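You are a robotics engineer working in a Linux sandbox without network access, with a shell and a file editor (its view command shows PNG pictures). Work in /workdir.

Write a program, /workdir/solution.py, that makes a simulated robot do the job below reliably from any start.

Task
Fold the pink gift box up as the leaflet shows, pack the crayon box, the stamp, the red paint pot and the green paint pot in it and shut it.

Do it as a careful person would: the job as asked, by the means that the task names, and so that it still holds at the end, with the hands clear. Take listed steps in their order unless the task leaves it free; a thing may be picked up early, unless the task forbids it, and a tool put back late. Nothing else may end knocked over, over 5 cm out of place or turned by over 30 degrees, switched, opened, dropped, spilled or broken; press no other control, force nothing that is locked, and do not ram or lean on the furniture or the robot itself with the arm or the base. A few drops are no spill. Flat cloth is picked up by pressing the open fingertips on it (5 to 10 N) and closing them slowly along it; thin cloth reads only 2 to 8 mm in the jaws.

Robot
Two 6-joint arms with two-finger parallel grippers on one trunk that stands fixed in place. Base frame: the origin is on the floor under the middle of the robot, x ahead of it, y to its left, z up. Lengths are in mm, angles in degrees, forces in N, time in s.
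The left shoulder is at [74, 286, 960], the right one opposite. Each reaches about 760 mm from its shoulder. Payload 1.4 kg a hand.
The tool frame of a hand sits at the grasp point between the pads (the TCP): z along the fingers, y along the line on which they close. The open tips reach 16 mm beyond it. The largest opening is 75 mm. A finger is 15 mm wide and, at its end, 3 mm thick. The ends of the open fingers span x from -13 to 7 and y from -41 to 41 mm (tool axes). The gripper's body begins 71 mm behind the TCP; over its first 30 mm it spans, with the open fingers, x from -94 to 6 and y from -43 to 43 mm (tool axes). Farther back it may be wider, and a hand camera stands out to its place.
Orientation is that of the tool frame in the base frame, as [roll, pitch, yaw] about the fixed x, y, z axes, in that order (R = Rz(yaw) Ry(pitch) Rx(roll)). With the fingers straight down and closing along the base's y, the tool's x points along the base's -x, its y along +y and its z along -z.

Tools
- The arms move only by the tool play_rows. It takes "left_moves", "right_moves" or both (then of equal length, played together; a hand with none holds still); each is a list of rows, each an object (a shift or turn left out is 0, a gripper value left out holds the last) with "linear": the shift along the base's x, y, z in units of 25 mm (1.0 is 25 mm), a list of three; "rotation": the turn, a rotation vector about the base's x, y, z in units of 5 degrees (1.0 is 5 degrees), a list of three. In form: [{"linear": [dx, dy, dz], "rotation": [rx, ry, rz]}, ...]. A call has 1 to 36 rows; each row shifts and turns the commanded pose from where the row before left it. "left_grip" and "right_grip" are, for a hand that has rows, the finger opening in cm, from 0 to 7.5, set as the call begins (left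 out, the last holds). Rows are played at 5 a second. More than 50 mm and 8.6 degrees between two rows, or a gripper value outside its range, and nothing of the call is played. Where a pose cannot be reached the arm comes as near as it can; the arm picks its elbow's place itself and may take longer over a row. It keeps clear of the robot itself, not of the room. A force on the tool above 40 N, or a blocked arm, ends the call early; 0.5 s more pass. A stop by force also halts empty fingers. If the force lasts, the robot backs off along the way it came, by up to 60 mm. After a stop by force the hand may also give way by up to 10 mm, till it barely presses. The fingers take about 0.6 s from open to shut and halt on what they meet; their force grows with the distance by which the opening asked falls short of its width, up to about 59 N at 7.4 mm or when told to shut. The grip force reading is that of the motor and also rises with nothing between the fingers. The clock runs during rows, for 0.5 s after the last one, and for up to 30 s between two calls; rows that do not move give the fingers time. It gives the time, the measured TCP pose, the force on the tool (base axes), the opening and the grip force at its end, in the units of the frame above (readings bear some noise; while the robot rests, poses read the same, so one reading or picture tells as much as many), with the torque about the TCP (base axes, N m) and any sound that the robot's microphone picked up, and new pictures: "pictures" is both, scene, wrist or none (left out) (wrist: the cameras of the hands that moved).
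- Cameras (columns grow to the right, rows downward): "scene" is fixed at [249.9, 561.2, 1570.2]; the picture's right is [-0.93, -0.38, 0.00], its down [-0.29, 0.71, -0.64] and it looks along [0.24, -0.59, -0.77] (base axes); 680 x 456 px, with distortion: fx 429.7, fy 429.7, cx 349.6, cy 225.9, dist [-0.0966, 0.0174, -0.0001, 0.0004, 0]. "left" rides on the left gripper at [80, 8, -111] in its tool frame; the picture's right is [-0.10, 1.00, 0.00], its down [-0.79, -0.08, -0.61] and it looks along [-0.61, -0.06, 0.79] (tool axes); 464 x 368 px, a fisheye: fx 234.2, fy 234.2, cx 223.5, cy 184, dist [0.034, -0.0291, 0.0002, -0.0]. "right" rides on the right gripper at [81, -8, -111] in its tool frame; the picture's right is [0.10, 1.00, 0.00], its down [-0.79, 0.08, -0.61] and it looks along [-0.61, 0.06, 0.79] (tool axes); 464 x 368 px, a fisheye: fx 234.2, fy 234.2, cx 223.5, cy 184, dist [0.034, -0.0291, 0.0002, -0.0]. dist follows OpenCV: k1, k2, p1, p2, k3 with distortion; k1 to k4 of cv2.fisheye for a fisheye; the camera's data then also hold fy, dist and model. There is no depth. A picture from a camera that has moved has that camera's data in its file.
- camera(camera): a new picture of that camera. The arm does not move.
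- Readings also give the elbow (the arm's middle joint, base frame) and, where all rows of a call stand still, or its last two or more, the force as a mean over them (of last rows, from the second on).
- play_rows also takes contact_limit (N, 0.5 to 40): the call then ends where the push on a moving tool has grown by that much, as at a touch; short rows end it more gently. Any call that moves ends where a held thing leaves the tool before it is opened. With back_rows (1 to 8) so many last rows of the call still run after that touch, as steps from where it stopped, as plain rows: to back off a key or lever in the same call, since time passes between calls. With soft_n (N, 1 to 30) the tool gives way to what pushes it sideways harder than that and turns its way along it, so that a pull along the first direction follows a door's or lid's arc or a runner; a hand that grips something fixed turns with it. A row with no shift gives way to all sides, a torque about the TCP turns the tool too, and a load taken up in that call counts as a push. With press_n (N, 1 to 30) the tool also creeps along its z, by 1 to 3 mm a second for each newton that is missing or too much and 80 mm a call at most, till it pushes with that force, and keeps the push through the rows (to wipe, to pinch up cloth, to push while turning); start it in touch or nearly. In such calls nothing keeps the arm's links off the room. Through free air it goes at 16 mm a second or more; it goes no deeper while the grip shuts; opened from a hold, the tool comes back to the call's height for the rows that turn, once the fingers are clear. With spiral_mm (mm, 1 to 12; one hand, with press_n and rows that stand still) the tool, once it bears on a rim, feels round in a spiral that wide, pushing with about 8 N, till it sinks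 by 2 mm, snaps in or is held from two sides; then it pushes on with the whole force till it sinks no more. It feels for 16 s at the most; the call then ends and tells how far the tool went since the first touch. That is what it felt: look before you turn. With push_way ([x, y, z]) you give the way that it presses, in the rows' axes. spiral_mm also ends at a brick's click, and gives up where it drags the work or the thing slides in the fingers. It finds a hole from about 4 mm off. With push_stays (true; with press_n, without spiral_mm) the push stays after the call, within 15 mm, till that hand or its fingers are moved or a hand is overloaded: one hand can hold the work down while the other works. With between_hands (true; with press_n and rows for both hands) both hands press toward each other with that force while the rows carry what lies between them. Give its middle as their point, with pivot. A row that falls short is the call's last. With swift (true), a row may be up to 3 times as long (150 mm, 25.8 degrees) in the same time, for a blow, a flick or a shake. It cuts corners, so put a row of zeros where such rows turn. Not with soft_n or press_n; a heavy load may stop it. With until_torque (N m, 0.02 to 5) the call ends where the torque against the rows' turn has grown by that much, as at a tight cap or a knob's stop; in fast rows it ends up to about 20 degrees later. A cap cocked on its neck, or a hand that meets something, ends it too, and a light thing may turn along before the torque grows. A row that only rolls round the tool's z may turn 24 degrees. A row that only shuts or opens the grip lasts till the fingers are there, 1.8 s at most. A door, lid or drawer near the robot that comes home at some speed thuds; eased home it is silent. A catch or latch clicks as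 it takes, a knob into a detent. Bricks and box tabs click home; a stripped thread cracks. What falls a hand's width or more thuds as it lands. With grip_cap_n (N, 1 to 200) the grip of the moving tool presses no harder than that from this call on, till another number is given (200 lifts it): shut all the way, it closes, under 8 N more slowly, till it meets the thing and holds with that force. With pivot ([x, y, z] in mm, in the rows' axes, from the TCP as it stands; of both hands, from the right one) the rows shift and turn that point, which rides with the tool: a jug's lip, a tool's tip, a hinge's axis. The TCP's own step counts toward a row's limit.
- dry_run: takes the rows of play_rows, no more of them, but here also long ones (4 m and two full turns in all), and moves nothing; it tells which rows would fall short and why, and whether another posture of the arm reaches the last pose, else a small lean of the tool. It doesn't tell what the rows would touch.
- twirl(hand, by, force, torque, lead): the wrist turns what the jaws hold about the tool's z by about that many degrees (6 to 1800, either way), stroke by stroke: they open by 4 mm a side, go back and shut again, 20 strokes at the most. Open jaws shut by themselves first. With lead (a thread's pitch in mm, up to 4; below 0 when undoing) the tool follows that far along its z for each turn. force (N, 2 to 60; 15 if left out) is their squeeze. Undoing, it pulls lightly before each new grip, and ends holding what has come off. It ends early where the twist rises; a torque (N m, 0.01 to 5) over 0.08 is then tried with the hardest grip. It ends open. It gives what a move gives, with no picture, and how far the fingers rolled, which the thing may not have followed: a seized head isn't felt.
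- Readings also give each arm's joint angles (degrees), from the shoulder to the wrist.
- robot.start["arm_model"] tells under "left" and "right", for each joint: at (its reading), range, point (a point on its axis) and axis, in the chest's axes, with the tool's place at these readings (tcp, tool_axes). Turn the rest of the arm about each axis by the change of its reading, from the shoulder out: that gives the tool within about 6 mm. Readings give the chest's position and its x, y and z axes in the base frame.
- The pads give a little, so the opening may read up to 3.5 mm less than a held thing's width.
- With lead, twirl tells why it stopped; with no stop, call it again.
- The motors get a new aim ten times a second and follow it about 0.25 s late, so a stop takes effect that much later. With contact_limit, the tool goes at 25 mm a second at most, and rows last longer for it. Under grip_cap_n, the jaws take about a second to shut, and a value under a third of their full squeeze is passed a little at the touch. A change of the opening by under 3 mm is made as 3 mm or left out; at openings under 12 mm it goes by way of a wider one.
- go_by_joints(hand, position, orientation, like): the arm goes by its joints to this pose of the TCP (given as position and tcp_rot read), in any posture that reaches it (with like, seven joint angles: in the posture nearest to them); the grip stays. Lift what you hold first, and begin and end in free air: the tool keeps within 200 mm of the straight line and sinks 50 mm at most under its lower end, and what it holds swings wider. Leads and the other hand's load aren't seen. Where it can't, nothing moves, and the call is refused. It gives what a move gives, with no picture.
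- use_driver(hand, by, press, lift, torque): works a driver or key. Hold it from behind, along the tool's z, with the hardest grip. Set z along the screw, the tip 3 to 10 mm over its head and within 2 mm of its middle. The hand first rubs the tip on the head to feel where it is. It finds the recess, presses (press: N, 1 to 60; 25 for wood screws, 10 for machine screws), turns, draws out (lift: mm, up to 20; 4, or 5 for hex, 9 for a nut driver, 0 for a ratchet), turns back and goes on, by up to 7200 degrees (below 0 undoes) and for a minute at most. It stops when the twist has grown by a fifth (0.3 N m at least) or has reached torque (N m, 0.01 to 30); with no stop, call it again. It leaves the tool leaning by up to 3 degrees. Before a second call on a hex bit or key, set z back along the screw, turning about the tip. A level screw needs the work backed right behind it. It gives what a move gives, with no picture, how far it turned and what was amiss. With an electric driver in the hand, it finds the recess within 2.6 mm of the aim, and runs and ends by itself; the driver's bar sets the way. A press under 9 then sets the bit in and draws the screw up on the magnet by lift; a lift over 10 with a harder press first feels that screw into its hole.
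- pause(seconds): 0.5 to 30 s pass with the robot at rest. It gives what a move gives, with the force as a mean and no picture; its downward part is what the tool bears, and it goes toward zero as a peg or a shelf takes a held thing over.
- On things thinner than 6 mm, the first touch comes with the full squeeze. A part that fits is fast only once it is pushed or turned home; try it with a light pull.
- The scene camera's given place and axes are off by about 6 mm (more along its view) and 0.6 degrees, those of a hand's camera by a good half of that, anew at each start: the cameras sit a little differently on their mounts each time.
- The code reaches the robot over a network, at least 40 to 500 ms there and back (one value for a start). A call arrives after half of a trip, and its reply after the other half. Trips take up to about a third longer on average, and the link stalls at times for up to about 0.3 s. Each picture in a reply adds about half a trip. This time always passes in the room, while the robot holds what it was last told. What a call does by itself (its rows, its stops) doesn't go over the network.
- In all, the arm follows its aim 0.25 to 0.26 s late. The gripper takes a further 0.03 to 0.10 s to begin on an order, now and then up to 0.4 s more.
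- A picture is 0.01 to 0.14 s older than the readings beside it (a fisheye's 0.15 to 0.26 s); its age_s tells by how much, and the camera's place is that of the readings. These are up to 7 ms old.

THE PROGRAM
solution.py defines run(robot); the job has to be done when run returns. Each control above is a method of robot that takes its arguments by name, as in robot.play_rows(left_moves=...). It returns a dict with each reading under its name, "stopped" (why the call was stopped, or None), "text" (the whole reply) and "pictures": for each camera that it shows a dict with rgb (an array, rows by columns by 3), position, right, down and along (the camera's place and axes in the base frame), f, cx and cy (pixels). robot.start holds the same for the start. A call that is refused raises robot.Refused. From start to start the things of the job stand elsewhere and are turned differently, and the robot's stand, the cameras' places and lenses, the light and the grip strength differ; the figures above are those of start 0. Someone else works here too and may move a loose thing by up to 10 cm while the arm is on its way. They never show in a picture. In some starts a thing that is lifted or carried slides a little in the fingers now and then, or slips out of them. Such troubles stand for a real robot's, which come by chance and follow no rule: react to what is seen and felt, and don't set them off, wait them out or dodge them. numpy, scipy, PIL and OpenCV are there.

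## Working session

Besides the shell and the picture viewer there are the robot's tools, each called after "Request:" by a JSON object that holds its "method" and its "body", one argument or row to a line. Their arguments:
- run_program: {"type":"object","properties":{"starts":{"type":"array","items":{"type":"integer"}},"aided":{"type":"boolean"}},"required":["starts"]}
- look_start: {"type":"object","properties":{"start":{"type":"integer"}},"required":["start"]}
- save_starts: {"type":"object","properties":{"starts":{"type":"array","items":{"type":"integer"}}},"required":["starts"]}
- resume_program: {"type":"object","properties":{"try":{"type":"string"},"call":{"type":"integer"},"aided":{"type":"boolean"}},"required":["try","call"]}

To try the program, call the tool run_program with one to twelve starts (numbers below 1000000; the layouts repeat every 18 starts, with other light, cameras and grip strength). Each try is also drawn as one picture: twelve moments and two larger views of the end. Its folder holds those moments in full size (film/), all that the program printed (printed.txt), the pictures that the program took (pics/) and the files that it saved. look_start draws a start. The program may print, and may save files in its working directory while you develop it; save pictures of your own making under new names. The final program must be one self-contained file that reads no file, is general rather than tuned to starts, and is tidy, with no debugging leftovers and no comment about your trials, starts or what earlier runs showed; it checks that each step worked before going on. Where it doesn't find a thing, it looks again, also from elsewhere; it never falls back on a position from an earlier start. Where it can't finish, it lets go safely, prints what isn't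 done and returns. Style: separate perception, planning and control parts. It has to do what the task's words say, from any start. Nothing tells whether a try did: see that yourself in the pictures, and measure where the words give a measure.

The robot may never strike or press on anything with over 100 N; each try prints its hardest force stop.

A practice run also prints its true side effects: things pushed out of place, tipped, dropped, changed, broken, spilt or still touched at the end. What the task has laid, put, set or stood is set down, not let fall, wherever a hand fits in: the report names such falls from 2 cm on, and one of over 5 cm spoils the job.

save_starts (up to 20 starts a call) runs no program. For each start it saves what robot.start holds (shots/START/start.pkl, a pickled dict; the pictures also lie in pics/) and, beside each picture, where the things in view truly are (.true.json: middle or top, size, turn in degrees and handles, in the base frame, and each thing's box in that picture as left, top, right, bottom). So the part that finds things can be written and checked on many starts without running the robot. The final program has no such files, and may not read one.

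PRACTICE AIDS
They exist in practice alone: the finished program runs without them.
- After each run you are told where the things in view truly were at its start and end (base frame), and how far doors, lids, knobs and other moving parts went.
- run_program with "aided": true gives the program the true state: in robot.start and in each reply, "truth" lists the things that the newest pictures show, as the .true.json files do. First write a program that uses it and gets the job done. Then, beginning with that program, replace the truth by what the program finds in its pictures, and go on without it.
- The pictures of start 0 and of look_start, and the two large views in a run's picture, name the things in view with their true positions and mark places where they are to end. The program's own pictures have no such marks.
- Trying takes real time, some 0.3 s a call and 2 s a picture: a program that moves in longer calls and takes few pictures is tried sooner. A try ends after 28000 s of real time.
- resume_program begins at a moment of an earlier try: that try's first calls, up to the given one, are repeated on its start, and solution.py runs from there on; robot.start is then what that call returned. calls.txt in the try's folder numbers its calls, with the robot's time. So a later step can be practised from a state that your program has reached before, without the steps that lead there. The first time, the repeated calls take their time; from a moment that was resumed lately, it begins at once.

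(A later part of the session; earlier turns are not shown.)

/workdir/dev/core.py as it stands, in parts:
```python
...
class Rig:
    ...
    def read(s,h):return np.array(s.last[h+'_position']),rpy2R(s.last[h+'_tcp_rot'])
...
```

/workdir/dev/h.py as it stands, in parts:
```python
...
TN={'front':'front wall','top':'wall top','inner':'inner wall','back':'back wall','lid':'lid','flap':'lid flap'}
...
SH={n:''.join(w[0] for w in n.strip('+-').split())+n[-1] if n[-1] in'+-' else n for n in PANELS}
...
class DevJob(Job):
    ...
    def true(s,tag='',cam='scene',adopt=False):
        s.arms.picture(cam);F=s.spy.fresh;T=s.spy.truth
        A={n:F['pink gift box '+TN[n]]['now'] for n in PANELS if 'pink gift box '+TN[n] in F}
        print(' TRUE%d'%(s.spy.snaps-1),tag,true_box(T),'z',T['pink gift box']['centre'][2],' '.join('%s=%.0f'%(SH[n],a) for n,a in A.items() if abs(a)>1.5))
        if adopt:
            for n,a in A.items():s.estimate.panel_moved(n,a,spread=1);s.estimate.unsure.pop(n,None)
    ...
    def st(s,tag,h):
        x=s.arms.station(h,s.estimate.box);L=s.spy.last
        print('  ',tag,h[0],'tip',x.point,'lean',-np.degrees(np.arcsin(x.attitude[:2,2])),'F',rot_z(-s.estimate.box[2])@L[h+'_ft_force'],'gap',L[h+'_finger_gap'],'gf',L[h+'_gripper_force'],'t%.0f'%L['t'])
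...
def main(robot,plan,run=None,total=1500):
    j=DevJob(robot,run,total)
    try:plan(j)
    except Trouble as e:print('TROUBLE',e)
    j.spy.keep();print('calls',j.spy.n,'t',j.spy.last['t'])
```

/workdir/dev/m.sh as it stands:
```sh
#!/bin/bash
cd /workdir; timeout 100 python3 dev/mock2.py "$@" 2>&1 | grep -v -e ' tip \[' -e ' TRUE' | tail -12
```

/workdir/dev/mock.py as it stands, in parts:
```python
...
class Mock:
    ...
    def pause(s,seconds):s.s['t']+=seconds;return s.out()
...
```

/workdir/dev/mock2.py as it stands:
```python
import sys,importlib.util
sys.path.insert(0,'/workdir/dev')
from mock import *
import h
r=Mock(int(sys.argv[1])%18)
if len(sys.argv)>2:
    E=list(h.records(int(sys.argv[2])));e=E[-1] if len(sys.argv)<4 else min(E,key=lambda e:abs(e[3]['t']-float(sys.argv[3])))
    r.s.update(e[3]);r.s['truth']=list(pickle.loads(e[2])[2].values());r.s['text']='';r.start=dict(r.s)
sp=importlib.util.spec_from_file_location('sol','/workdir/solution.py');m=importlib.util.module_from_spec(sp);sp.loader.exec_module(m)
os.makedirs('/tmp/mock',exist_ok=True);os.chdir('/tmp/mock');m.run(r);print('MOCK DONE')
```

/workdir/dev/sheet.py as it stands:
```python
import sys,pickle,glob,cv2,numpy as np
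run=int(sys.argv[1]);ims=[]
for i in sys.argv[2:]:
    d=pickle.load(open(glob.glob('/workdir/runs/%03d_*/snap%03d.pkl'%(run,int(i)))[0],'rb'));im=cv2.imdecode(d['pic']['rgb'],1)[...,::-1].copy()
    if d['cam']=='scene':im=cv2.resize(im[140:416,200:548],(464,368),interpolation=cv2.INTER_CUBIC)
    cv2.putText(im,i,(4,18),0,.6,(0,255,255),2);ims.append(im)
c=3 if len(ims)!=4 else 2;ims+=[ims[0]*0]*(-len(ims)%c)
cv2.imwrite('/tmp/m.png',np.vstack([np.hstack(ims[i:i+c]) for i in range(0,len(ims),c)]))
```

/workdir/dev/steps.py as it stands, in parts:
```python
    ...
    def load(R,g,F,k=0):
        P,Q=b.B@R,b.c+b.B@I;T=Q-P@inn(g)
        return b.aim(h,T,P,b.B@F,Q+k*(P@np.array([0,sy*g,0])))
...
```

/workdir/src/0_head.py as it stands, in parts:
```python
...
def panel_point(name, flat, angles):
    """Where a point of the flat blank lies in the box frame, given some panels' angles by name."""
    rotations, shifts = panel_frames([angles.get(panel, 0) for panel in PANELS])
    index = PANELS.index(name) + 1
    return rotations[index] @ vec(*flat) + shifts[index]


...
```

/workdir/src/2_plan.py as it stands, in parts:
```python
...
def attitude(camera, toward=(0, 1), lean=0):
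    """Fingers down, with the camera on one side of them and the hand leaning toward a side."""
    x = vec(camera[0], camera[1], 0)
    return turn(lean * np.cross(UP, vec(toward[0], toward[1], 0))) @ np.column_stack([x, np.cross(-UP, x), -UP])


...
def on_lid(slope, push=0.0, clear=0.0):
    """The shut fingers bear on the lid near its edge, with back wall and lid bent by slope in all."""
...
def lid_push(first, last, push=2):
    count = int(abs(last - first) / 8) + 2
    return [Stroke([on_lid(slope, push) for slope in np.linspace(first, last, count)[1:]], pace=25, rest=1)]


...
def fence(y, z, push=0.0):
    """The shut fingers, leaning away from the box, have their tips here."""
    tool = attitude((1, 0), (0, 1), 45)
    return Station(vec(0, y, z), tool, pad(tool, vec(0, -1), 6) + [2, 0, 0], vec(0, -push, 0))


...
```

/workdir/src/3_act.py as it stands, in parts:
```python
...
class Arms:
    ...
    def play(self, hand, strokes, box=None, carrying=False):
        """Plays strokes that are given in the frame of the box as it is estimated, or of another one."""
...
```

Request:
{"method": "resume_program", "body": {
  "try": "065_start11",
  "call": 381,
  "aided": true
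}}

```text
start 11: the program ran to its end; ended at 708 s after 30 calls; force stops 0; side effects: none; picture: runs/067_start11/film.png
truly, at the start (base frame, mm): pink gift box middle [401.0, 124.0, 741.0], turned -179.0 degrees; crayon box middle [475.0, -313.0, 757.0], turned -88.0 degrees; pink gift box inside top [402.0, 122.0, 743.0], turned -179.0 degrees; stamp middle [310.0, -309.0, 758.0], turned -97.0 degrees; red paint pot middle [394.0, -273.0, 763.0], turned -111.0 degrees; green paint pot middle [392.0, -349.0, 763.0], turned -71.0 degrees; pink gift box right back ear middle [295.0, 23.0, 741.0], turned to 0.0 degrees (shut 90.0, open 0.0); pink gift box right side middle [292.0, 122.0, 741.0], turned to 0.0 degrees (shut 90.0, open 0.0); goods board middle [390.0, -311.0, 744.0], turned -91.0 degrees; pink gift box right lid wing middle [307.0, -74.0, 741.0], turned to 0.0 degrees (shut 90.0, open 0.0); pink gift box back wall middle [404.0, 25.0, 741.0], turned to -0.0 degrees (shut 90.0, open 0.0); pink gift box lid flap middle [408.0, -158.0, 741.0], turned to 0.0 degrees (shut 90.0, open 0.0); pink gift box lid middle [406.0, -69.0, 741.0], turned to 0.0 degrees (shut 90.0, open 0.0); pink gift box right front ear middle [290.0, 223.0, 741.0], turned to -0.0 degrees (shut 90.0, open 0.0); pink gift box front wall middle [399.0, 223.0, 741.0], turned to -0.0 degrees (shut 90.0, open 0.0); pink gift box wall top middle [398.0, 249.0, 741.0], turned to -0.0 degrees (shut 90.0, open 0.0)
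truly, at the end (base frame, mm): pink gift box middle [358.0, 52.0, 741.0], turned 0.0 degrees; crayon box middle [355.0, 74.0, 752.0], turned -180.0 degrees; pink gift box inside top [358.0, 54.0, 743.0], turned 0.0 degrees; stamp middle [360.0, 19.0, 753.0], turned -90.0 degrees; red paint pot middle [311.0, 18.0, 758.0], turned -111.0 degrees; green paint pot middle [409.0, 18.0, 758.0], turned -71.0 degrees; pink gift box lid middle [359.0, 149.0, 847.0], turned to 46.5 degrees (shut 90.0, open 0.0); pink gift box wall top middle [358.0, -21.0, 786.0], turned to 91.8 degrees (shut 90.0, open 0.0); pink gift box front wall middle [358.0, -25.0, 764.0], turned to 89.4 degrees (shut 90.0, open 0.0); pink gift box lid flap middle [359.0, 123.0, 915.0], turned to 91.7 degrees (shut 90.0, open 0.0); pink gift box inner wall middle [358.0, -17.0, 764.0], turned to 87.3 degrees (shut 90.0, open 0.0); pink gift box left front ear middle [300.0, -21.0, 764.0], turned to 89.6 degrees (shut 90.0, open 0.0); pink gift box left lid wing middle [277.0, 132.0, 848.0], turned to 89.3 degrees (shut 90.0, open 0.0); pink gift box right lid wing middle [441.0, 131.0, 848.0], turned to 88.0 degrees (shut 90.0, open 0.0); pink gift box back wall middle [359.0, 143.0, 759.0], turned to 50.3 degrees (shut 90.0, open 0.0); pink gift box left back ear middle [297.0, 127.0, 764.0], turned to 86.3 degrees (shut 90.0, open 0.0)
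truly, parts that move: pink gift box right back ear turns from 90 (shut) to 0 (open) degrees: 0 at the start, 0 to 0 on the way, 0 at the end; pink gift box right side turns from 90 (shut) to 0 (open) degrees: 0 at the start, 0 to 89.8 on the way, 89.7 at the end; pink gift box right lid wing turns from 90 (shut) to 0 (open) degrees: 0 at the start, 0 to 88.1 on the way, 88 at the end; pink gift box back wall turns from 90 (shut) to 0 (open) degrees: -0 at the start, -0 to 90.6 on the way, 50.3 at the end; pink gift box lid flap turns from 90 (shut) to 0 (open) degrees: 0 at the start, 0 to 93.1 on the way, 91.7 at the end; pink gift box lid turns from 90 (shut) to 0 (open) degrees: 0 at the start, 0 to 79.7 on the way, 46.5 at the end; pink gift box right front ear turns from 90 (shut) to 0 (open) degrees: -0 at the start, -0 to -0 on the way, -0 at the end; pink gift box front wall turns from 90 (shut) to 0 (open) degrees: -0 at the start, -0 to 90.5 on the way, 89.4 at the end
9 top=92 inner=87 back=90 lid=74 flap=92 s-=90 s+=89 fe+=90 w+=90
   tuck r tip [-3.1 69.7 61.1] lean [ 0.1 45.6] F [0.  4.2 0.9] gap 0.0 gf 41.2 t683
   lid l tip [-1.1 16.4 70.5] lean [ -0.1 -17.4] F [ 1.8 -2.8  6.4] gap 0.0 gf 36.6 t683
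 TRUE2 tuck [ 358.   52. -180.] z 741.0 front=90 top=92 inner=87 back=90 lid=75 flap=93 s-=90 s+=89 fe+=90 w+=90
   tuck r tip [-3.  68.7 62.2] lean [ 0.2 45.9] F [-0.8  5.8  0.9] gap 0.0 gf 40.8 t685
   lid l tip [-1.  15.7 70.4] lean [ -0.1 -17.2] F [ 2.1 -3.4  5.6] gap 0.0 gf 36.1 t685
 TRUE3 tuck [ 358.   52. -180.] z 741.0 front=90 top=92 inner=87 back=90 lid=76 flap=93 s-=90 s+=89 fe+=91 w+=90
   tuck r tip [-2.8 66.2 65. ] lean [ 0.1 46.6] F [-0.5  6.8  0.1] gap 0.0 gf 40.5 t687
   lid l tip [-1.1 13.6 70. ] lean [ -0.1 -16.7] F [ 1.1 -4.6  7. ] gap 0.0 gf 36.3 t687
 TRUE4 tuck [ 358.   52. -180.] z 741.0 front=90 top=92 inner=87 back=86 lid=79 flap=89 s-=90 s+=89 fe+=91 w+=90
   lid l tip [-0.9 13.2 69.2] lean [ -0.2 -16.1] F [ 2.  -4.8 11.6] gap 0.0 gf 36.0 t688
   tuck r tip [-2.8 66.  65.2] lean [ 0.1 46.7] F [-0.5  7.1  1. ] gap 0.0 gf 41.0 t688
 TRUE5 175 [ 358.   53. -180.] z 741.0 front=90 top=92 inner=87 back=86 lid=80 flap=88 s-=90 s+=89 fe+=90 w+=90
 TRUE6 out [ 358.   53. -180.] z 741.0 front=89 top=92 inner=87 back=86 lid=80 flap=88 s-=90 s+=89 fe+=90 w+=89
   lid l tip [-1.  14.4 68.6] lean [ -0.2 -16. ] F [ 3.8 -5.7 14.3] gap 0.0 gf 36.3 t693
 TRUE7 181 [ 358.   52. -180.] z 741.0 front=89 top=92 inner=87 back=87 lid=78 flap=89 s-=90 s+=89 fe+=90 w+=89
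   lid l tip [-0.9 14.3 68.2] lean [ -0.5 -15.7] F [ 2.  -4.5 17.9] gap 0.0 gf 36.5 t695
 TRUE8 press [ 358.   52. -180.] z 741.0 front=89 top=92 inner=87 back=88 lid=78 flap=89 s-=90 s+=89 fe+=90 w+=89
   lid l tip [-0.3 13.8 66.8] lean [ -0.8 -15.4] F [ 0.4 -4.9 22.5] gap 0.0 gf 36.3 t697
 TRUE9 press [ 358.   52. -180.] z 741.0 front=89 top=92 inner=87 back=87 lid=78 flap=89 s-=90 s+=89 fe+=90 w+=89
   lid l tip [ 2.1 11.7 63.4] lean [ -1.3 -14.7] F [-0.1 -4.6 28.5] gap 0.0 gf 36.1 t700
 TRUE10 press [ 358.   52. -180.] z 741.0 front=89 top=92 inner=87 back=86 lid=80 flap=87 s-=90 s+=89 fe+=90 w+=89
 TRUE11 off [ 358.   52. -180.] z 741.0 front=89 top=92 inner=87 back=90 lid=76 flap=92 s-=90 s+=89 fe+=90 w+=89
 TRUE12 off [ 358.   52. -180.] z 741.0 front=89 top=92 inner=87 back=50 lid=46 flap=92 s+=89 fe+=90 be+=86 w+=89
 TRUE13  [ 358.   52. -180.] z 741.0 front=89 top=92 inner=87 back=50 lid=46 flap=92 fe+=90 be+=86 w-=88 w+=89
calls 30 t 706.6
```

```bash
cd /workdir; cat > /tmp/a.py <<'E'
import sys;sys.path.insert(0,'/workdir/dev')
from h import *
for i in range(0,12):
    d=pickle.load(open(glob.glob('/workdir/runs/%03d_*/snap%03d.pkl'%(int(sys.argv[1]),i))[0],'rb'));T=d['truth']
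    a={n:T['pink gift box '+TN[n]]['now'] for n in PANELS}
    print(i,[a[n] for n in('back','lid','flap','front','top','inner')],panel_point('flap',(0,-300.5,0),a),panel_point('inner',(0,128.4,0),a),T['pink gift box lid flap']['centre'],T['pink gift box lid flap']['pivot'])
E
python3 /tmp/a.py 67; python3 - <<'E'
import pickle,glob,cv2,numpy as np
ims=[]
for i in (0,3,4,6,10,11):
    d=pickle.load(open(glob.glob('/workdir/runs/067_*/snap%03d.pkl'%i)[0],'rb'));im=cv2.imdecode(d['pic']['rgb'],1)[...,::-1]
    im=cv2.resize(im[0:200,170:370],(460,460),interpolation=cv2.INTER_CUBIC);im=(255*(im/255.)**.7).astype(np.uint8);ims.append(im)
cv2.imwrite('/tmp/m.png',np.vstack([np.hstack(ims[:3]),np.hstack(ims[3:])]))
E
```

```text
0 [90.6, 74.4, 92.4, 89.4, 91.7, 87.4] [ 0.  69.9 48.4] [ 0.  69.9 46. ] [358.0, -13.0, 806.0] [358.0, -9.0, 824.0]
1 [90.5, 74.4, 92.4, 89.4, 91.7, 87.4] [ 0.  69.8 48.7] [ 0.  69.9 46. ] [358.0, -13.0, 806.0] [358.0, -9.0, 824.0]
2 [90.3, 74.6, 92.6, 89.6, 91.7, 87.4] [ 0.  69.5 48.6] [ 0.  69.7 45.9] [358.0, -13.0, 806.0] [358.0, -9.0, 824.0]
3 [89.5, 75.5, 93.1, 90.5, 91.7, 87.4] [ 0.  68.6 48.3] [ 0.  69.  45.8] [358.0, -12.0, 806.0] [358.0, -9.0, 824.0]
4 [85.9, 79.3, 88.9, 90.5, 91.7, 87.4] [ 0.  68.3 48.3] [ 0.  69.  45.8] [358.0, -11.0, 805.0] [358.0, -6.0, 823.0]
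5 [85.6, 79.6, 88.5, 90.2, 91.7, 87.4] [ 0.  68.3 48.4] [ 0.  69.2 45.9] [358.0, -11.0, 805.0] [358.0, -6.0, 823.0]
6 [85.8, 79.5, 87.6, 89.3, 91.7, 87.3] [ 0.  69.  48.3] [ 0.  69.9 46. ] [358.0, -11.0, 805.0] [358.0, -6.0, 823.0]
7 [87.2, 78.0, 89.2, 89.3, 91.7, 87.3] [ 0.  69.2 48.3] [ 0.  69.9 46. ] [358.0, -12.0, 805.0] [358.0, -7.0, 823.0]
8 [87.5, 77.7, 89.4, 89.3, 91.7, 87.3] [ 0.  69.3 48.3] [ 0.  69.9 46. ] [358.0, -12.0, 805.0] [358.0, -7.0, 823.0]
9 [87.0, 78.2, 88.6, 89.3, 91.8, 87.3] [ 0.  69.4 48.4] [ 0.  69.9 46. ] [358.0, -12.0, 805.0] [358.0, -7.0, 823.0]
10 [85.6, 79.7, 86.7, 89.3, 91.8, 87.3] [ 0.  69.4 48.4] [ 0.  69.9 46. ] [358.0, -12.0, 805.0] [358.0, -6.0, 823.0]
11 [89.5, 75.5, 91.6, 89.3, 91.8, 87.3] [ 0.  69.5 48.5] [ 0.  69.9 46. ] [358.0, -13.0, 806.0] [358.0, -9.0, 824.0]
```

View /tmp/m.png

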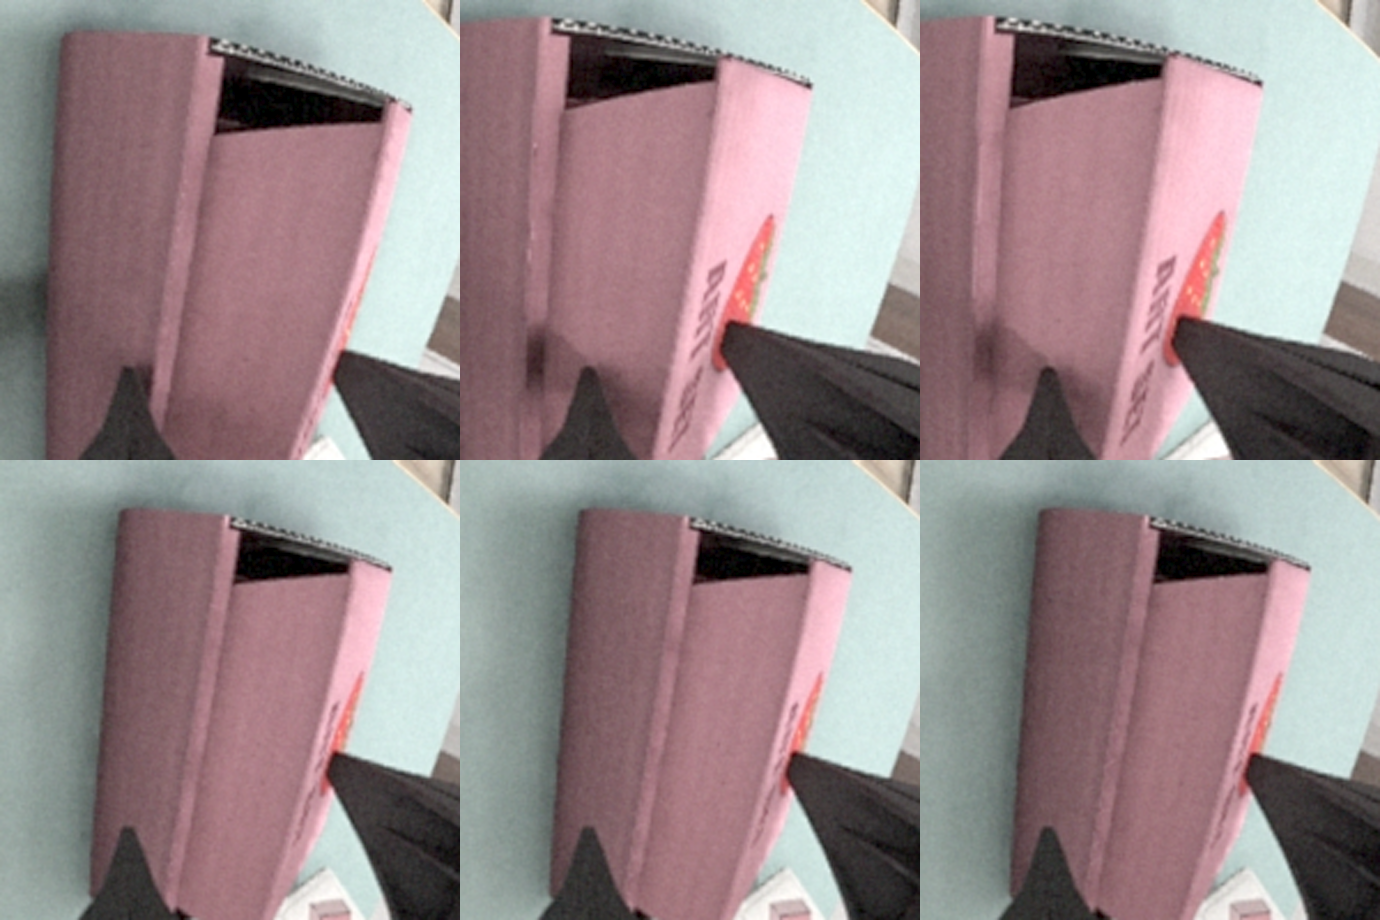

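```bash
cd /workdir; cat > solution.py <<'E'
import sys
sys.path.insert(0,'/workdir/dev')
from h import *
def plan(j):
    A=j.arms
    A.play('left',lid_push(55,160));j.st('lid','left');j.true('160','right')
    A.play('right',[Stroke([fence(90,42),fence(88,74),fence(72,74)],pace=15)]);j.st('near','right')
    A.play('right',[Stroke([fence(60,74,3)],pace=8,rest=1)]);j.st('tuck','right');j.true('tuck','right')
    for a,b,z in((160,164,68),(164,168,62),(168,172,57)):
        A.play('left',lid_push(a,b,4));A.play('right',[Stroke([fence(61,z,4)])]);j.st('lid','left');j.st('tuck','right');j.true(str(b),'right')
    A.play('right',[Stroke([fence(85,60),fence(130,70)],pace=20)]);j.true('out','right')
    A.play('left',lid_push(172,181,3));j.st('lid','left');j.true('181','right')
    for f in(6,12,18):A.play('left',[Stroke([on_lid(180,f)],pace=15,rest=2)]);j.st('lid','left');j.true('press','right')
    A.play('left',[Stroke([on_lid(180,clear=c) for c in(0,10)],pace=10)]);j.true('off','right')
    A.play('left',[Stroke([on_lid(180,clear=60)],pace=20),Stroke([Station(vec(0,-150,130),attitude((1,0)))])]);j.true('off','scene');j.true('','right')
def run(robot):main(robot,plan,65)
E
dev/m.sh 11 65 672; ls runs/042_start11 | head -20; python3 - <<'E'
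import re
s=open('/workdir/dev/h.py').read()
s=s.replace("""' '.join('%s=%.0f'%(SH[n],a) for n,a in A.items() if abs(a)>1.5))""","""' '.join('%s=%.0f'%(SH[n],a) for n,a in A.items() if abs(a-getattr(s,'shown',{}).get(n,0))>.9))
        s.shown={**getattr(s,'shown',{}),**{n:a for n,a in A.items() if abs(a-getattr(s,'shown',{}).get(n,0))>.9}}""")
open('/workdir/dev/h.py','w').write(s)
E
dev/m.sh 11 65 672
```

```text
restored 0.0
calls 30 t 694.1
MOCK DONE
calls.txt
ck.pkl
film
film.png
pics
printed.txt
snap000.pkl
snap001.pkl
snap002.pkl
snap003.pkl
snap004.pkl
snap005.pkl
snap006.pkl
snap007.pkl
snap008.pkl
snap009.pkl
snap010.pkl
snap011.pkl
snap012.pkl
snap013.pkl
restored 0.0
calls 30 t 694.1
MOCK DONE
```

Request:
{"method": "resume_program", "body": {
  "try": "065_start11",
  "call": 381,
  "aided": true
}}

```text
start 11: the program ran to its end; ended at 708 s after 30 calls; force stops 0; side effects: none; picture: runs/068_start11/film.png
truly, at the start (base frame, mm): pink gift box middle [401.0, 124.0, 741.0], turned -179.0 degrees; crayon box middle [475.0, -313.0, 757.0], turned -88.0 degrees; pink gift box inside top [402.0, 122.0, 743.0], turned -179.0 degrees; stamp middle [310.0, -309.0, 758.0], turned -97.0 degrees; red paint pot middle [394.0, -273.0, 763.0], turned -111.0 degrees; green paint pot middle [392.0, -349.0, 763.0], turned -71.0 degrees; pink gift box right back ear middle [295.0, 23.0, 741.0], turned to 0.0 degrees (shut 90.0, open 0.0); pink gift box right side middle [292.0, 122.0, 741.0], turned to 0.0 degrees (shut 90.0, open 0.0); goods board middle [390.0, -311.0, 744.0], turned -91.0 degrees; pink gift box right lid wing middle [307.0, -74.0, 741.0], turned to 0.0 degrees (shut 90.0, open 0.0); pink gift box back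 wall middle [404.0, 25.0, 741.0], turned to -0.0 degrees (shut 90.0, open 0.0); pink gift box lid flap middle [408.0, -158.0, 741.0], turned to 0.0 degrees (shut 90.0, open 0.0); pink gift box lid middle [406.0, -69.0, 741.0], turned to 0.0 degrees (shut 90.0, open 0.0); pink gift box right front ear middle [290.0, 223.0, 741.0], turned to -0.0 degrees (shut 90.0, open 0.0); pink gift box front wall middle [399.0, 223.0, 741.0], turned to -0.0 degrees (shut 90.0, open 0.0); pink gift box wall top middle [398.0, 249.0, 741.0], turned to -0.0 degrees (shut 90.0, open 0.0)
truly, at the end (base frame, mm): pink gift box middle [358.0, 57.0, 741.0], turned 0.0 degrees; crayon box middle [354.0, 78.0, 752.0], turned -180.0 degrees; pink gift box inside top [358.0, 59.0, 743.0], turned 0.0 degrees; stamp middle [360.0, 23.0, 753.0], turned -90.0 degrees; red paint pot middle [311.0, 22.0, 758.0], turned -111.0 degrees; green paint pot middle [409.0, 22.0, 758.0], turned -71.0 degrees; pink gift box lid middle [358.0, 138.0, 845.0], turned to 57.4 degrees (shut 90.0, open 0.0); pink gift box wall top middle [358.0, -17.0, 786.0], turned to 91.6 degrees (shut 90.0, open 0.0); pink gift box front wall middle [358.0, -20.0, 764.0], turned to 89.4 degrees (shut 90.0, open 0.0); pink gift box inner wall middle [358.0, -13.0, 764.0], turned to 87.5 degrees (shut 90.0, open 0.0); pink gift box left front ear middle [300.0, -16.0, 764.0], turned to 89.6 degrees (shut 90.0, open 0.0); pink gift box lid flap middle [358.0, 98.0, 905.0], turned to 93.1 degrees (shut 90.0, open 0.0); pink gift box right lid wing middle [441.0, 121.0, 842.0], turned to 88.1 degrees (shut 90.0, open 0.0); pink gift box left lid wing middle [276.0, 121.0, 842.0], turned to 89.3 degrees (shut 90.0, open 0.0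); pink gift box back wall middle [358.0, 147.0, 759.0], turned to 51.7 degrees (shut 90.0, open 0.0); pink gift box right back ear middle [420.0, 131.0, 764.0], turned to 86.8 degrees (shut 90.0, open 0.0)
truly, parts that move: pink gift box right back ear turns from 90 (shut) to 0 (open) degrees: 0 at the start, 0 to 86.8 on the way, 86.8 at the end; pink gift box right side turns from 90 (shut) to 0 (open) degrees: 0 at the start, 0 to 89.8 on the way, 89.7 at the end; pink gift box right lid wing turns from 90 (shut) to 0 (open) degrees: 0 at the start, 0 to 88.1 on the way, 88.1 at the end; pink gift box back wall turns from 90 (shut) to 0 (open) degrees: -0 at the start, -0 to 90.5 on the way, 51.7 at the end; pink gift box lid flap turns from 90 (shut) to 0 (open) degrees: 0 at the start, 0 to 110.8 on the way, 93.1 at the end; pink gift box lid turns from 90 (shut) to 0 (open) degrees: 0 at the start, 0 to 94.2 on the way, 57.4 at the end; pink gift box right front ear turns from 90 (shut) to 0 (open) degrees: -0 at the start, -0 to -0 on the way, -0 at the end; pink gift box front wall turns from 90 (shut) to 0 (open) degrees: -0 at the start, -0 to 89.4 on the way, 89.4 at the end
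restored 0.2
   lid l tip [-1.5 15.4 80.5] lean [ -0.1 -18.8] F [-0.  -1.   3.1] gap 0.0 gf 36.6 t676
 TRUE0 160 [ 358.   53. -180.] z 741.0 front=89 top=92 inner=88 back=90 lid=69 flap=92 s-=90 s+=89 fe+=90 w+=90
   near r tip [-0.1 75.1 73.7] lean [-0.1 45. ] F [2.7 2.6 1.1] gap 0.0 gf 40.5 t678
   tuck r tip [-0.6 60.5 78. ] lean [-0.1 46. ] F [1.6 3.  1.4] gap 0.0 gf 41.0 t680
 TRUE1 tuck [ 358.   53. -180.] z 741.0 back=89 lid=70 flap=111
   lid l tip [-1.2 13.1 67.7] lean [ -0.3 -16.7] F [-0.9 -0.9  1.9] gap 0.0 gf 35.8 t683
   tuck r tip [-1.4 56.9 77.2] lean [ 0.1 46.7] F [1.  1.9 1.5] gap 0.0 gf 40.8 t683
 TRUE2 164 [ 358.   57. -180.] z 741.0 back=86 lid=82 flap=93 be+=89
   lid l tip [ 0.3 14.4 60.7] lean [ -0.5 -16.1] F [ 0.6 -0.4  1.2] gap 0.0 gf 36.3 t686
   tuck r tip [-2.1 52.7 71.2] lean [ 0.2 47.1] F [-5.3 -0.4 -2. ] gap 0.0 gf 40.9 t686
 TRUE3 168 [ 358.   57. -180.] z 741.0 back=88 lid=84
   lid l tip [ 0.4 15.  53.2] lean [ -0.5 -15.3] F [-1.2  0.4  1.2] gap 0.0 gf 35.6 t689
   tuck r tip [-3.6 52.3 67. ] lean [ 0.3 47.2] F [0.5 0.9 0.9] gap 0.0 gf 40.7 t689
 TRUE4 172 [ 358.   57. -180.] z 741.0 lid=89
 TRUE5 out [ 358.   57. -180.] z 741.0 
   lid l tip [ 0.6 15.  43.1] lean [ -0.5 -14.4] F [ 2.1 -2.6  3. ] gap 0.0 gf 35.7 t693
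 TRUE6 181 [ 358.   57. -180.] z 741.0 lid=94 be+=90
   lid l tip [ 0.3 14.3 42.4] lean [ -0.5 -14.2] F [ 2.5 -2.3  5.7] gap 0.0 gf 36.6 t695
 TRUE7 press [ 358.   57. -180.] z 741.0 
   lid l tip [ 0.7 13.5 41.1] lean [ -0.5 -13.9] F [ 0.4 -1.2  9.4] gap 0.0 gf 36.4 t698
 TRUE8 press [ 358.   57. -180.] z 741.0 
   lid l tip [ 1.2 13.3 40.2] lean [ -0.7 -13.5] F [ 0.5  0.7 15.4] gap 0.0 gf 36.0 t700
 TRUE9 press [ 358.   57. -180.] z 741.0 
 TRUE10 off [ 358.   57. -180.] z 741.0 lid=90
 TRUE11 off [ 358.   57. -180.] z 741.0 back=52 lid=57 be+=87
 TRUE12  [ 358.   57. -180.] z 741.0 be-=87 w-=88
calls 30 t 706.8
```

```bash
cd /workdir; ls runs/002_start17/pics runs/003_start17/pics runs/006_start11/pics | head -60; ls /tmp/*.png; grep -l -i "leaflet" dev/*.py; python3 dev/sheet.py 68 1 2 4 6 9 10
```

```text
runs/002_start17/pics:
000_left.json
000_left.png
000_right.json
000_right.png
000_scene.json
000_scene.png

runs/003_start17/pics:
000_left.json
000_left.png
000_right.json
000_right.png
000_scene.json
000_scene.png
002_left.json
002_left.png
004_left.json
004_left.png
007_left.json
007_left.png
009_left.json
009_left.png
012_left.json
012_left.png
014_left.json
014_left.png
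017_left.json
017_left.png
019_left.json
019_left.png
020_scene.json
020_scene.png
022_left.json
022_left.png
023_scene.json
023_scene.png
025_left.json
025_left.png
026_scene.json
026_scene.png
027_right.json
027_right.png

runs/006_start11/pics:
000_left.json
000_left.png
000_right.json
000_right.png
000_scene.json
000_scene.png
001_scene.json
001_scene.png
005_left.json
005_left.png
007_left.json
007_left.png
010_left.json
010_left.png
012_left.json
/tmp/a.png
/tmp/b.png
/tmp/m.png
/tmp/m0.png
/tmp/m1.png
```

View /tmp/m.png

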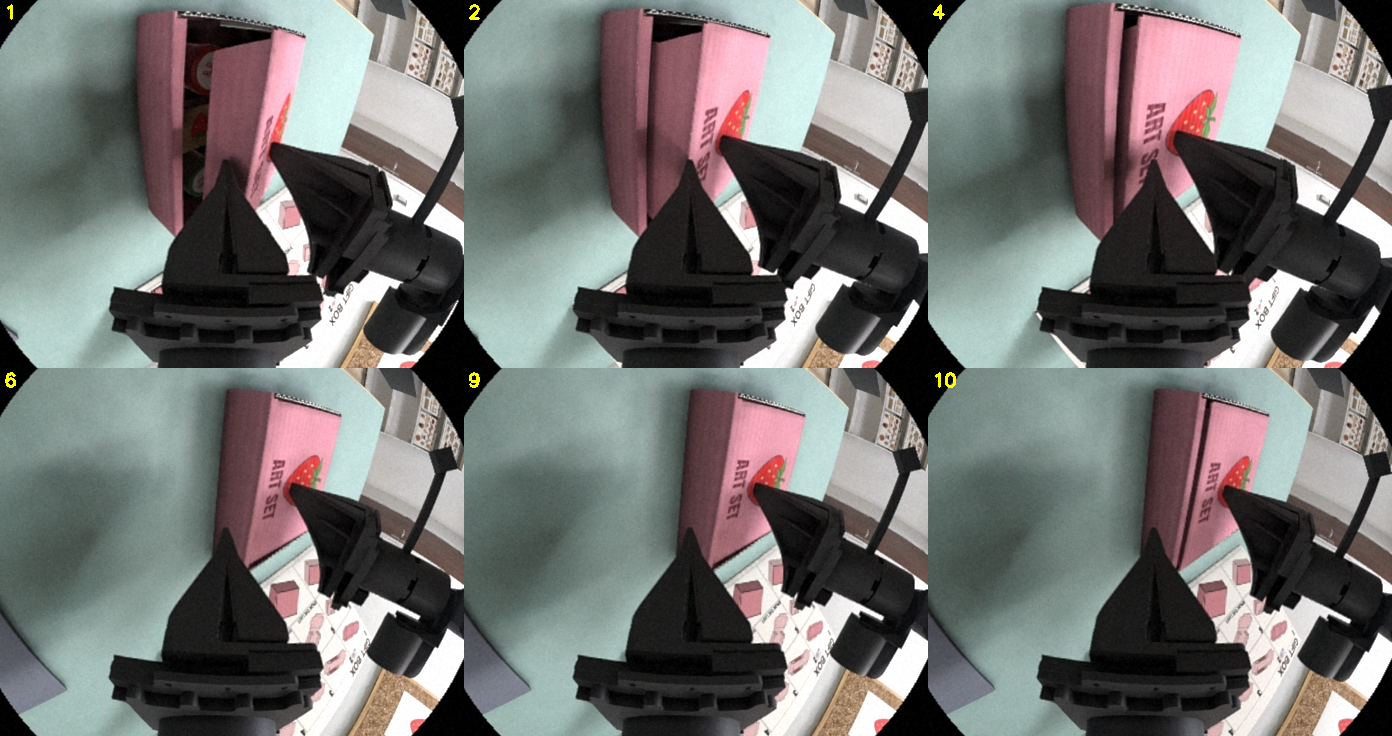

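```bash
cd /workdir; python3 - <<'E'
import cv2,numpy as np,glob
fs=sorted(glob.glob('runs/003_start17/pics/*_left.png'))[1:10]
ims=[cv2.imread(f) for f in fs]
cv2.imwrite('/tmp/m.png',cv2.resize(np.vstack([np.hstack(ims[i:i+3]) for i in(0,3,6)]),None,fx=.7,fy=.7,interpolation=cv2.INTER_AREA));print(fs)
E
```

```text
['runs/003_start17/pics/002_left.png', 'runs/003_start17/pics/004_left.png', 'runs/003_start17/pics/007_left.png', 'runs/003_start17/pics/009_left.png', 'runs/003_start17/pics/012_left.png', 'runs/003_start17/pics/014_left.png', 'runs/003_start17/pics/017_left.png', 'runs/003_start17/pics/019_left.png', 'runs/003_start17/pics/022_left.png']
```

View /tmp/m.png

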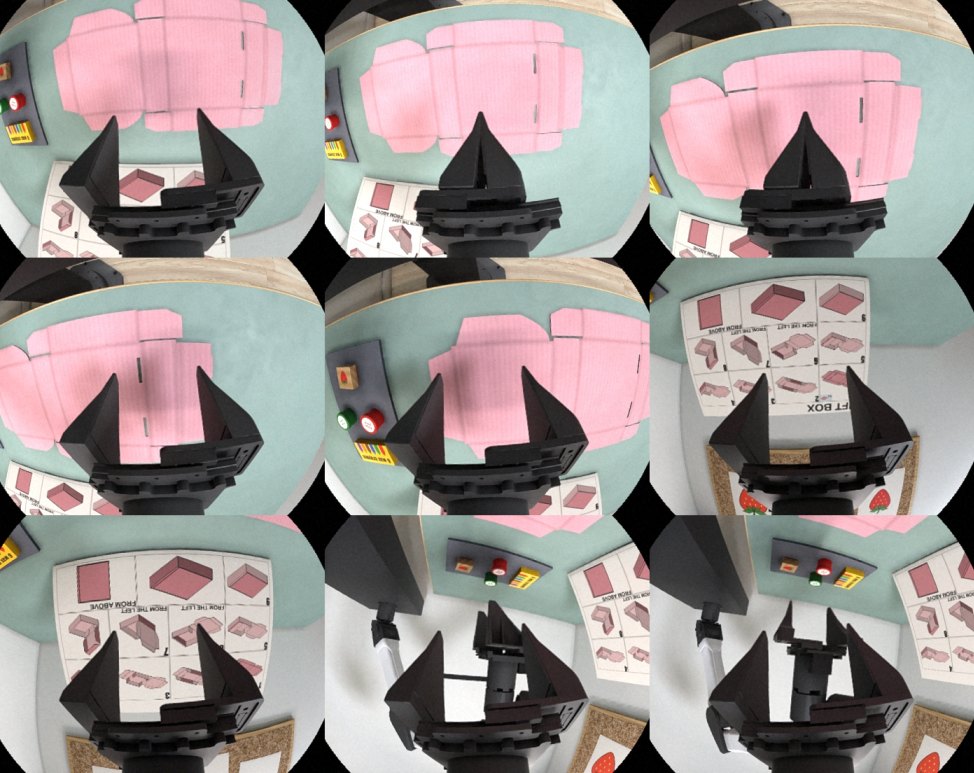

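```bash
cd /workdir; python3 - <<'E'
import cv2,numpy as np,glob
a=cv2.imread('runs/003_start17/pics/014_left.png')[20:240,30:330][::-1,::-1]
b=cv2.imread('runs/003_start17/pics/017_left.png')[40:260,70:390][::-1,::-1]
cv2.imwrite('/tmp/m.png',np.hstack([cv2.resize(x,None,fx=2.6,fy=2.6,interpolation=cv2.INTER_LANCZOS4) for x in(a,b)]))
E
```

```text
(no output)
```

View /tmp/m.png

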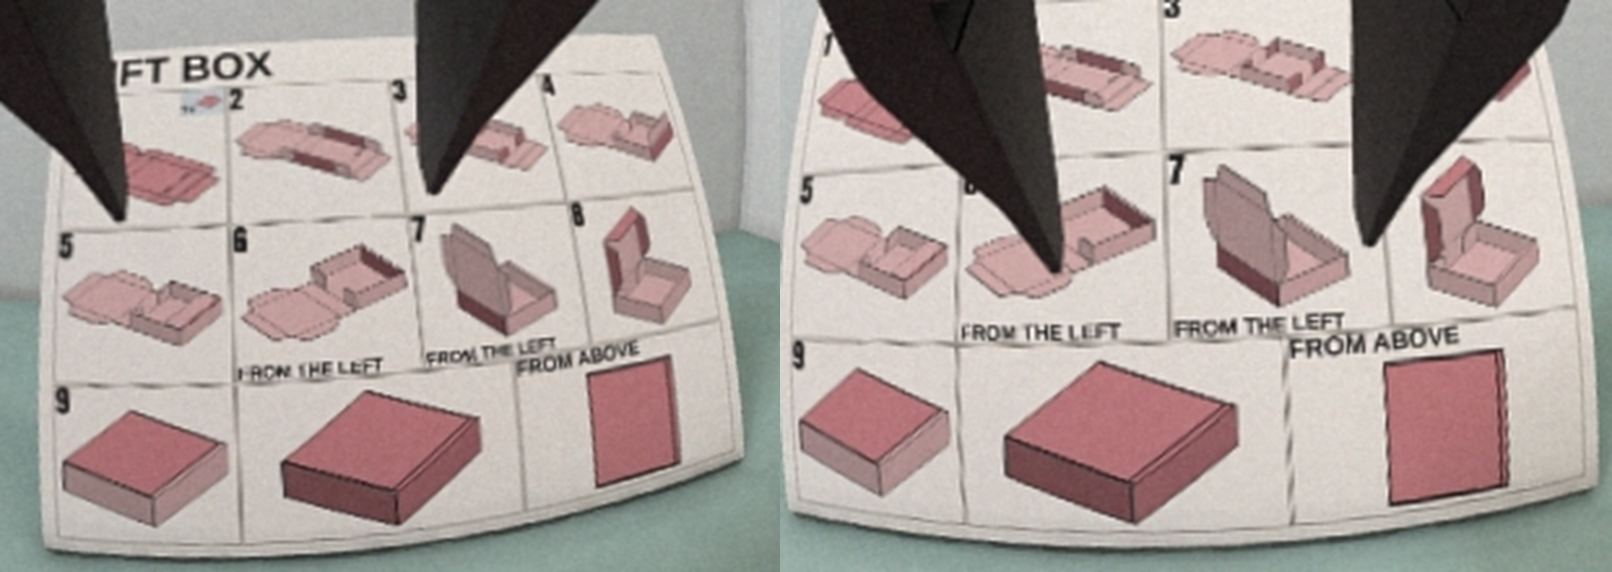

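```bash
cd /workdir; cat > solution.py <<'E'
import sys
sys.path.insert(0,'/workdir/dev')
from h import *
def plan(j):
    A=j.arms
    A.play('left',lid_push(55,160))
    A.play('right',[Stroke([fence(90,42),fence(88,70),fence(72,70)],pace=15)])
    A.play('right',[Stroke([fence(62,68,2)],pace=8,rest=1)]);j.st('tuck','right');j.true('tuck','right')
    A.play('left',lid_push(160,166,4));j.true('166','right')
    A.play('right',[Stroke([fence(85,62),fence(95,38)],pace=20),Stroke([fence(77,38,1)],pace=15)]);j.true('fence','right')
    for s,f in((172,3),(176,3),(178,4),(180,4),(180,7),(180,12)):
        A.play('left',[Stroke([on_lid(s)._replace(force=vec(0,.6*f,-f))],pace=15,rest=2)]);j.st('lid','left');j.true(str(s),'right')
    for _ in range(3):A.readings=j.spy.pause(seconds=30)
    for c in(0,5,10,15,25):
        A.play('left',[Stroke([on_lid(180,clear=c)],pace=10,rest=2)]);j.st('lid','left');j.true('off','right')
    A.play('left',[Stroke([on_lid(180,clear=60)],pace=20),Stroke([Station(vec(0,-150,130),attitude((1,0)))])]);j.true('off','scene');j.true('','right')
def run(robot):main(robot,plan,65)
E
dev/m.sh 11 65 672
```

```text
restored 0.0
calls 38 t 785.9000000000001
MOCK DONE
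```

Request:
{"method": "resume_program", "body": {
  "try": "065_start11",
  "call": 381,
  "aided": true
}}

```text
start 11: the program ran to its end; ended at 805 s after 38 calls; force stops 0; side effects: gift box front is still touched; picture: runs/069_start11/film.png
truly, at the start (base frame, mm): pink gift box middle [401.0, 124.0, 741.0], turned -179.0 degrees; crayon box middle [475.0, -313.0, 757.0], turned -88.0 degrees; pink gift box inside top [402.0, 122.0, 743.0], turned -179.0 degrees; stamp middle [310.0, -309.0, 758.0], turned -97.0 degrees; red paint pot middle [394.0, -273.0, 763.0], turned -111.0 degrees; green paint pot middle [392.0, -349.0, 763.0], turned -71.0 degrees; pink gift box right back ear middle [295.0, 23.0, 741.0], turned to 0.0 degrees (shut 90.0, open 0.0); pink gift box right side middle [292.0, 122.0, 741.0], turned to 0.0 degrees (shut 90.0, open 0.0); goods board middle [390.0, -311.0, 744.0], turned -91.0 degrees; pink gift box right lid wing middle [307.0, -74.0, 741.0], turned to 0.0 degrees (shut 90.0, open 0.0); pink gift box back wall middle [404.0, 25.0, 741.0], turned to -0.0 degrees (shut 90.0, open 0.0); pink gift box lid flap middle [408.0, -158.0, 741.0], turned to 0.0 degrees (shut 90.0, open 0.0); pink gift box lid middle [406.0, -69.0, 741.0], turned to 0.0 degrees (shut 90.0, open 0.0); pink gift box right front ear middle [290.0, 223.0, 741.0], turned to -0.0 degrees (shut 90.0, open 0.0); pink gift box front wall middle [399.0, 223.0, 741.0], turned to -0.0 degrees (shut 90.0, open 0.0); pink gift box wall top middle [398.0, 249.0, 741.0], turned to -0.0 degrees (shut 90.0, open 0.0)
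truly, at the end (base frame, mm): pink gift box middle [358.0, 54.0, 741.0], turned 0.0 degrees; crayon box middle [355.0, 75.0, 752.0], turned -180.0 degrees; pink gift box inside top [358.0, 55.0, 743.0], turned 0.0 degrees; stamp middle [360.0, 20.0, 753.0], turned -90.0 degrees; red paint pot middle [311.0, 19.0, 758.0], turned -111.0 degrees; green paint pot middle [409.0, 19.0, 758.0], turned -71.0 degrees; pink gift box wall top middle [358.0, -20.0, 786.0], turned to 91.6 degrees (shut 90.0, open 0.0); pink gift box front wall middle [358.0, -23.0, 764.0], turned to 89.4 degrees (shut 90.0, open 0.0); pink gift box inner wall middle [358.0, -16.0, 764.0], turned to 87.5 degrees (shut 90.0, open 0.0); pink gift box left front ear middle [300.0, -19.0, 764.0], turned to 89.6 degrees (shut 90.0, open 0.0); pink gift box lid middle [359.0, 136.0, 845.0], turned to 56.2 degrees (shut 90.0, open 0.0); pink gift box lid flap middle [359.0, 96.0, 906.0], turned to 92.8 degrees (shut 90.0, open 0.0); pink gift box right lid wing middle [441.0, 118.0, 842.0], turned to 88.1 degrees (shut 90.0, open 0.0); pink gift box left lid wing middle [276.0, 119.0, 842.0], turned to 89.4 degrees (shut 90.0, open 0.0); pink gift box right side middle [445.0, 53.0, 764.0], turned to 89.7 degrees (shut 90.0, open 0.0); pink gift box left side middle [272.0, 54.0, 764.0], turned to 89.4 degrees (shut 90.0, open 0.0)
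truly, parts that move: pink gift box right back ear turns from 90 (shut) to 0 (open) degrees: 0 at the start, 0 to 0 on the way, 0 at the end; pink gift box right side turns from 90 (shut) to 0 (open) degrees: 0 at the start, 0 to 89.8 on the way, 89.7 at the end; pink gift box right lid wing turns from 90 (shut) to 0 (open) degrees: 0 at the start, 0 to 88.1 on the way, 88.1 at the end; pink gift box back wall turns from 90 (shut) to 0 (open) degrees: -0 at the start, -0 to 90.6 on the way, 52.1 at the end; pink gift box lid flap turns from 90 (shut) to 0 (open) degrees: 0 at the start, 0 to 107.8 on the way, 92.8 at the end; pink gift box lid turns from 90 (shut) to 0 (open) degrees: 0 at the start, 0 to 92.3 on the way, 56.2 at the end; pink gift box right front ear turns from 90 (shut) to 0 (open) degrees: -0 at the start, -0 to -0 on the way, -0 at the end; pink gift box front wall turns from 90 (shut) to 0 (open) degrees: -0 at the start, -0 to 89.4 on the way, 89.4 at the end
restored 0.2
   tuck r tip [-0.7 62.5 71.9] lean [ 0.  45.7] F [4.3 3.9 1.2] gap 0.0 gf 40.7 t679
 TRUE0 tuck [ 358.   53. -180.] z 741.0 front=89 top=92 inner=88 back=90 lid=69 flap=108 s-=90 s+=89 fe+=90 w+=90
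 TRUE1 166 [ 358.   53. -180.] z 741.0 back=86 lid=82 flap=101
 TRUE2 fence [ 358.   54. -180.] z 741.0 flap=93 be+=89
   lid l tip [-1.5 19.5 57.6] lean [ -0.2 -16.4] F [-0.2 -0.4  1.1] gap 0.0 gf 35.9 t686
 TRUE3 172 [ 358.   54. -180.] z 741.0 back=90 lid=84 flap=95
   lid l tip [-1.3 20.1 50.2] lean [ -0.  -15.9] F [ 1.3 -1.5  1.5] gap 0.0 gf 36.4 t688
 TRUE4 176 [ 358.   54. -180.] z 741.0 lid=88 flap=93
   lid l tip [-1.  21.4 45.3] lean [ -0.1 -15.8] F [ 0.9 -1.   0.9] gap 0.0 gf 36.5 t690
 TRUE5 178 [ 358.   54. -180.] z 741.0 lid=91
   lid l tip [-1.3 21.5 43.3] lean [ -0.1 -15.8] F [-0.2 -1.4  2.7] gap 0.0 gf 36.3 t693
 TRUE6 180 [ 358.   54. -180.] z 741.0 lid=92
   lid l tip [-1.1 22.2 42.9] lean [ -0.1 -15.8] F [ 0.8 -3.9  5.1] gap 0.0 gf 36.7 t695
 TRUE7 180 [ 358.   54. -180.] z 741.0 
   lid l tip [-1.  23.7 42. ] lean [ -0.1 -16. ] F [ 0.3 -5.1  8. ] gap 0.0 gf 36.0 t697
 TRUE8 180 [ 358.   54. -180.] z 741.0 
   lid l tip [-2.2 21.2 44.2] lean [ -0.3 -15.7] F [-0.5  0.  -0.2] gap 0.0 gf 36.0 t792
 TRUE9 off [ 358.   53. -180.] z 741.0 
   lid l tip [-1.5 20.7 48.6] lean [ -0.4 -15.6] F [-0.  -0.1 -0.1] gap 0.0 gf 36.3 t794
 TRUE10 off [ 358.   53. -180.] z 741.0 back=89 lid=91
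   lid l tip [-1.4 19.7 53.3] lean [ -0.5 -15.4] F [-0.5  0.1 -0.7] gap 0.0 gf 36.3 t796
 TRUE11 off [ 358.   53. -180.] z 741.0 back=88 lid=89
   lid l tip [-0.6 19.3 57.4] lean [ -0.5 -15.4] F [ 0.   0.6 -0.8] gap 0.0 gf 35.7 t798
 TRUE12 off [ 358.   53. -180.] z 741.0 lid=87
   lid l tip [-0.1 18.3 66.5] lean [ -0.8 -15.1] F [ 0.2 -1.2 -1.4] gap 0.0 gf 35.9 t800
 TRUE13 off [ 358.   54. -180.] z 741.0 back=86 lid=83
 TRUE14 off [ 358.   54. -180.] z 741.0 back=52 lid=56 be+=86
 TRUE15  [ 358.   54. -180.] z 741.0 w-=88
calls 38 t 803.6
```

```bash
cd /workdir
grep -h " see" runs/042_start11/printed.txt | head -20; grep -h " see" runs/062_start11/printed.txt runs/065_start11/printed.txt runs/051_start11/printed.txt| head -20; grep -l "see.*flap" runs/04*/printed.txt; python3 - <<'E'
import cv2,numpy as np
ims=[cv2.imread(f'/workdir/shots/{i}/pics/000_right.png') for i in (0,3,5,8,11,14)]
cv2.imwrite('/tmp/m.png',np.vstack([np.hstack(ims[:3]),np.hstack(ims[3:])]))
E
```

```text
 see0 t173 l ok 74/78 [-8.7 -1.4  0. ] s+ 1/0 
 see1 t184 l ok 72/75 [-9.8 -1.5  0.1] s+ 14/15 
 see2 t196 l ok 74/77 [-9.1 -1.2  0. ] s+ 25/26 
 see3 t207 l ok 75/79 [-9.3 -1.  -0.1] s+ 37/37 
 see4 t224 l ok 75/78 [-8.2 -1.1 -0.3] s+ 71/72 
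 see5 t242 l ok 78/82 [-7.6 -1.3 -0.4] s+ 78/78 
 see6 t258 l ok 63/67 [-7.3 -1.2  0.3] w+ 23/23 
 see7 t270 l ok 63/67 [-8.7 -3.   0.3] w+ 44/44 
 see8 t289 l ok 69/72 [-7.1 -3.   0.8] w+ 91/90 
 see9 t303 l ok 105/115 [-8.9 -0.9  0. ] flap 22/23 
 see10 t314 l ok 105/117 [-8.7 -0.6 -0.1] flap 48/46 
 see11 t333 l ok 130/147 [-7.9 -4.2  0. ] flap 92/93 
 see12 t346 l ok 111/118 [-10.5  -0.7  -0.4] 
 see13 t354 r ok 164/169 [-5.1  1.3 -0.1] 
 see14 t358 r ok 205/210 [-4.   0.9 -0.1] 
 see15 t360 r ok 212/217 [-3.4  1.4 -0.1] 
 see16 t364 r ok 145/162 [-1.9  1.3  0.4] 
 see1 t464 r ok 109/140 [-1.2  3.9 -0.2] 
 see3 t500 r ok 244/269 [0.7 3.9 0.5] 
 see7 t519 l ok 203/231 [1.2 1.5 0.7] 
 see1 t524 r ok 224/253 [-1.3  3.7  0.9] 
 see2 t530 l ok 191/208 [0.9 0.5 0.7] 
 see4 t546 l ok 93/132 [1.6 3.8 1.4] 
 see6 t560 l ok 126/146 [2.3 3.4 0.9] 
 see11 t596 r ok 137/213 [1.8 1.9 0.6] 
 see12 t667 r ok 153/244 [3.4 5.  0.2] back -0/43 
 see0 t369 r ok 181/187 [-1.7  1.3  0.5] 
 see1 t373 r ok 214/220 [-1.9  1.6  0.4] 
 see2 t377 r ok 118/120 [-1.7  1.9  0.5] 
 see3 t382 r ok 177/196 [-2.   1.8  0.4] 
 see4 t398 l ok 116/118 [-1.5 -0.2  0.6] 
runs/042_start11/printed.txt
```

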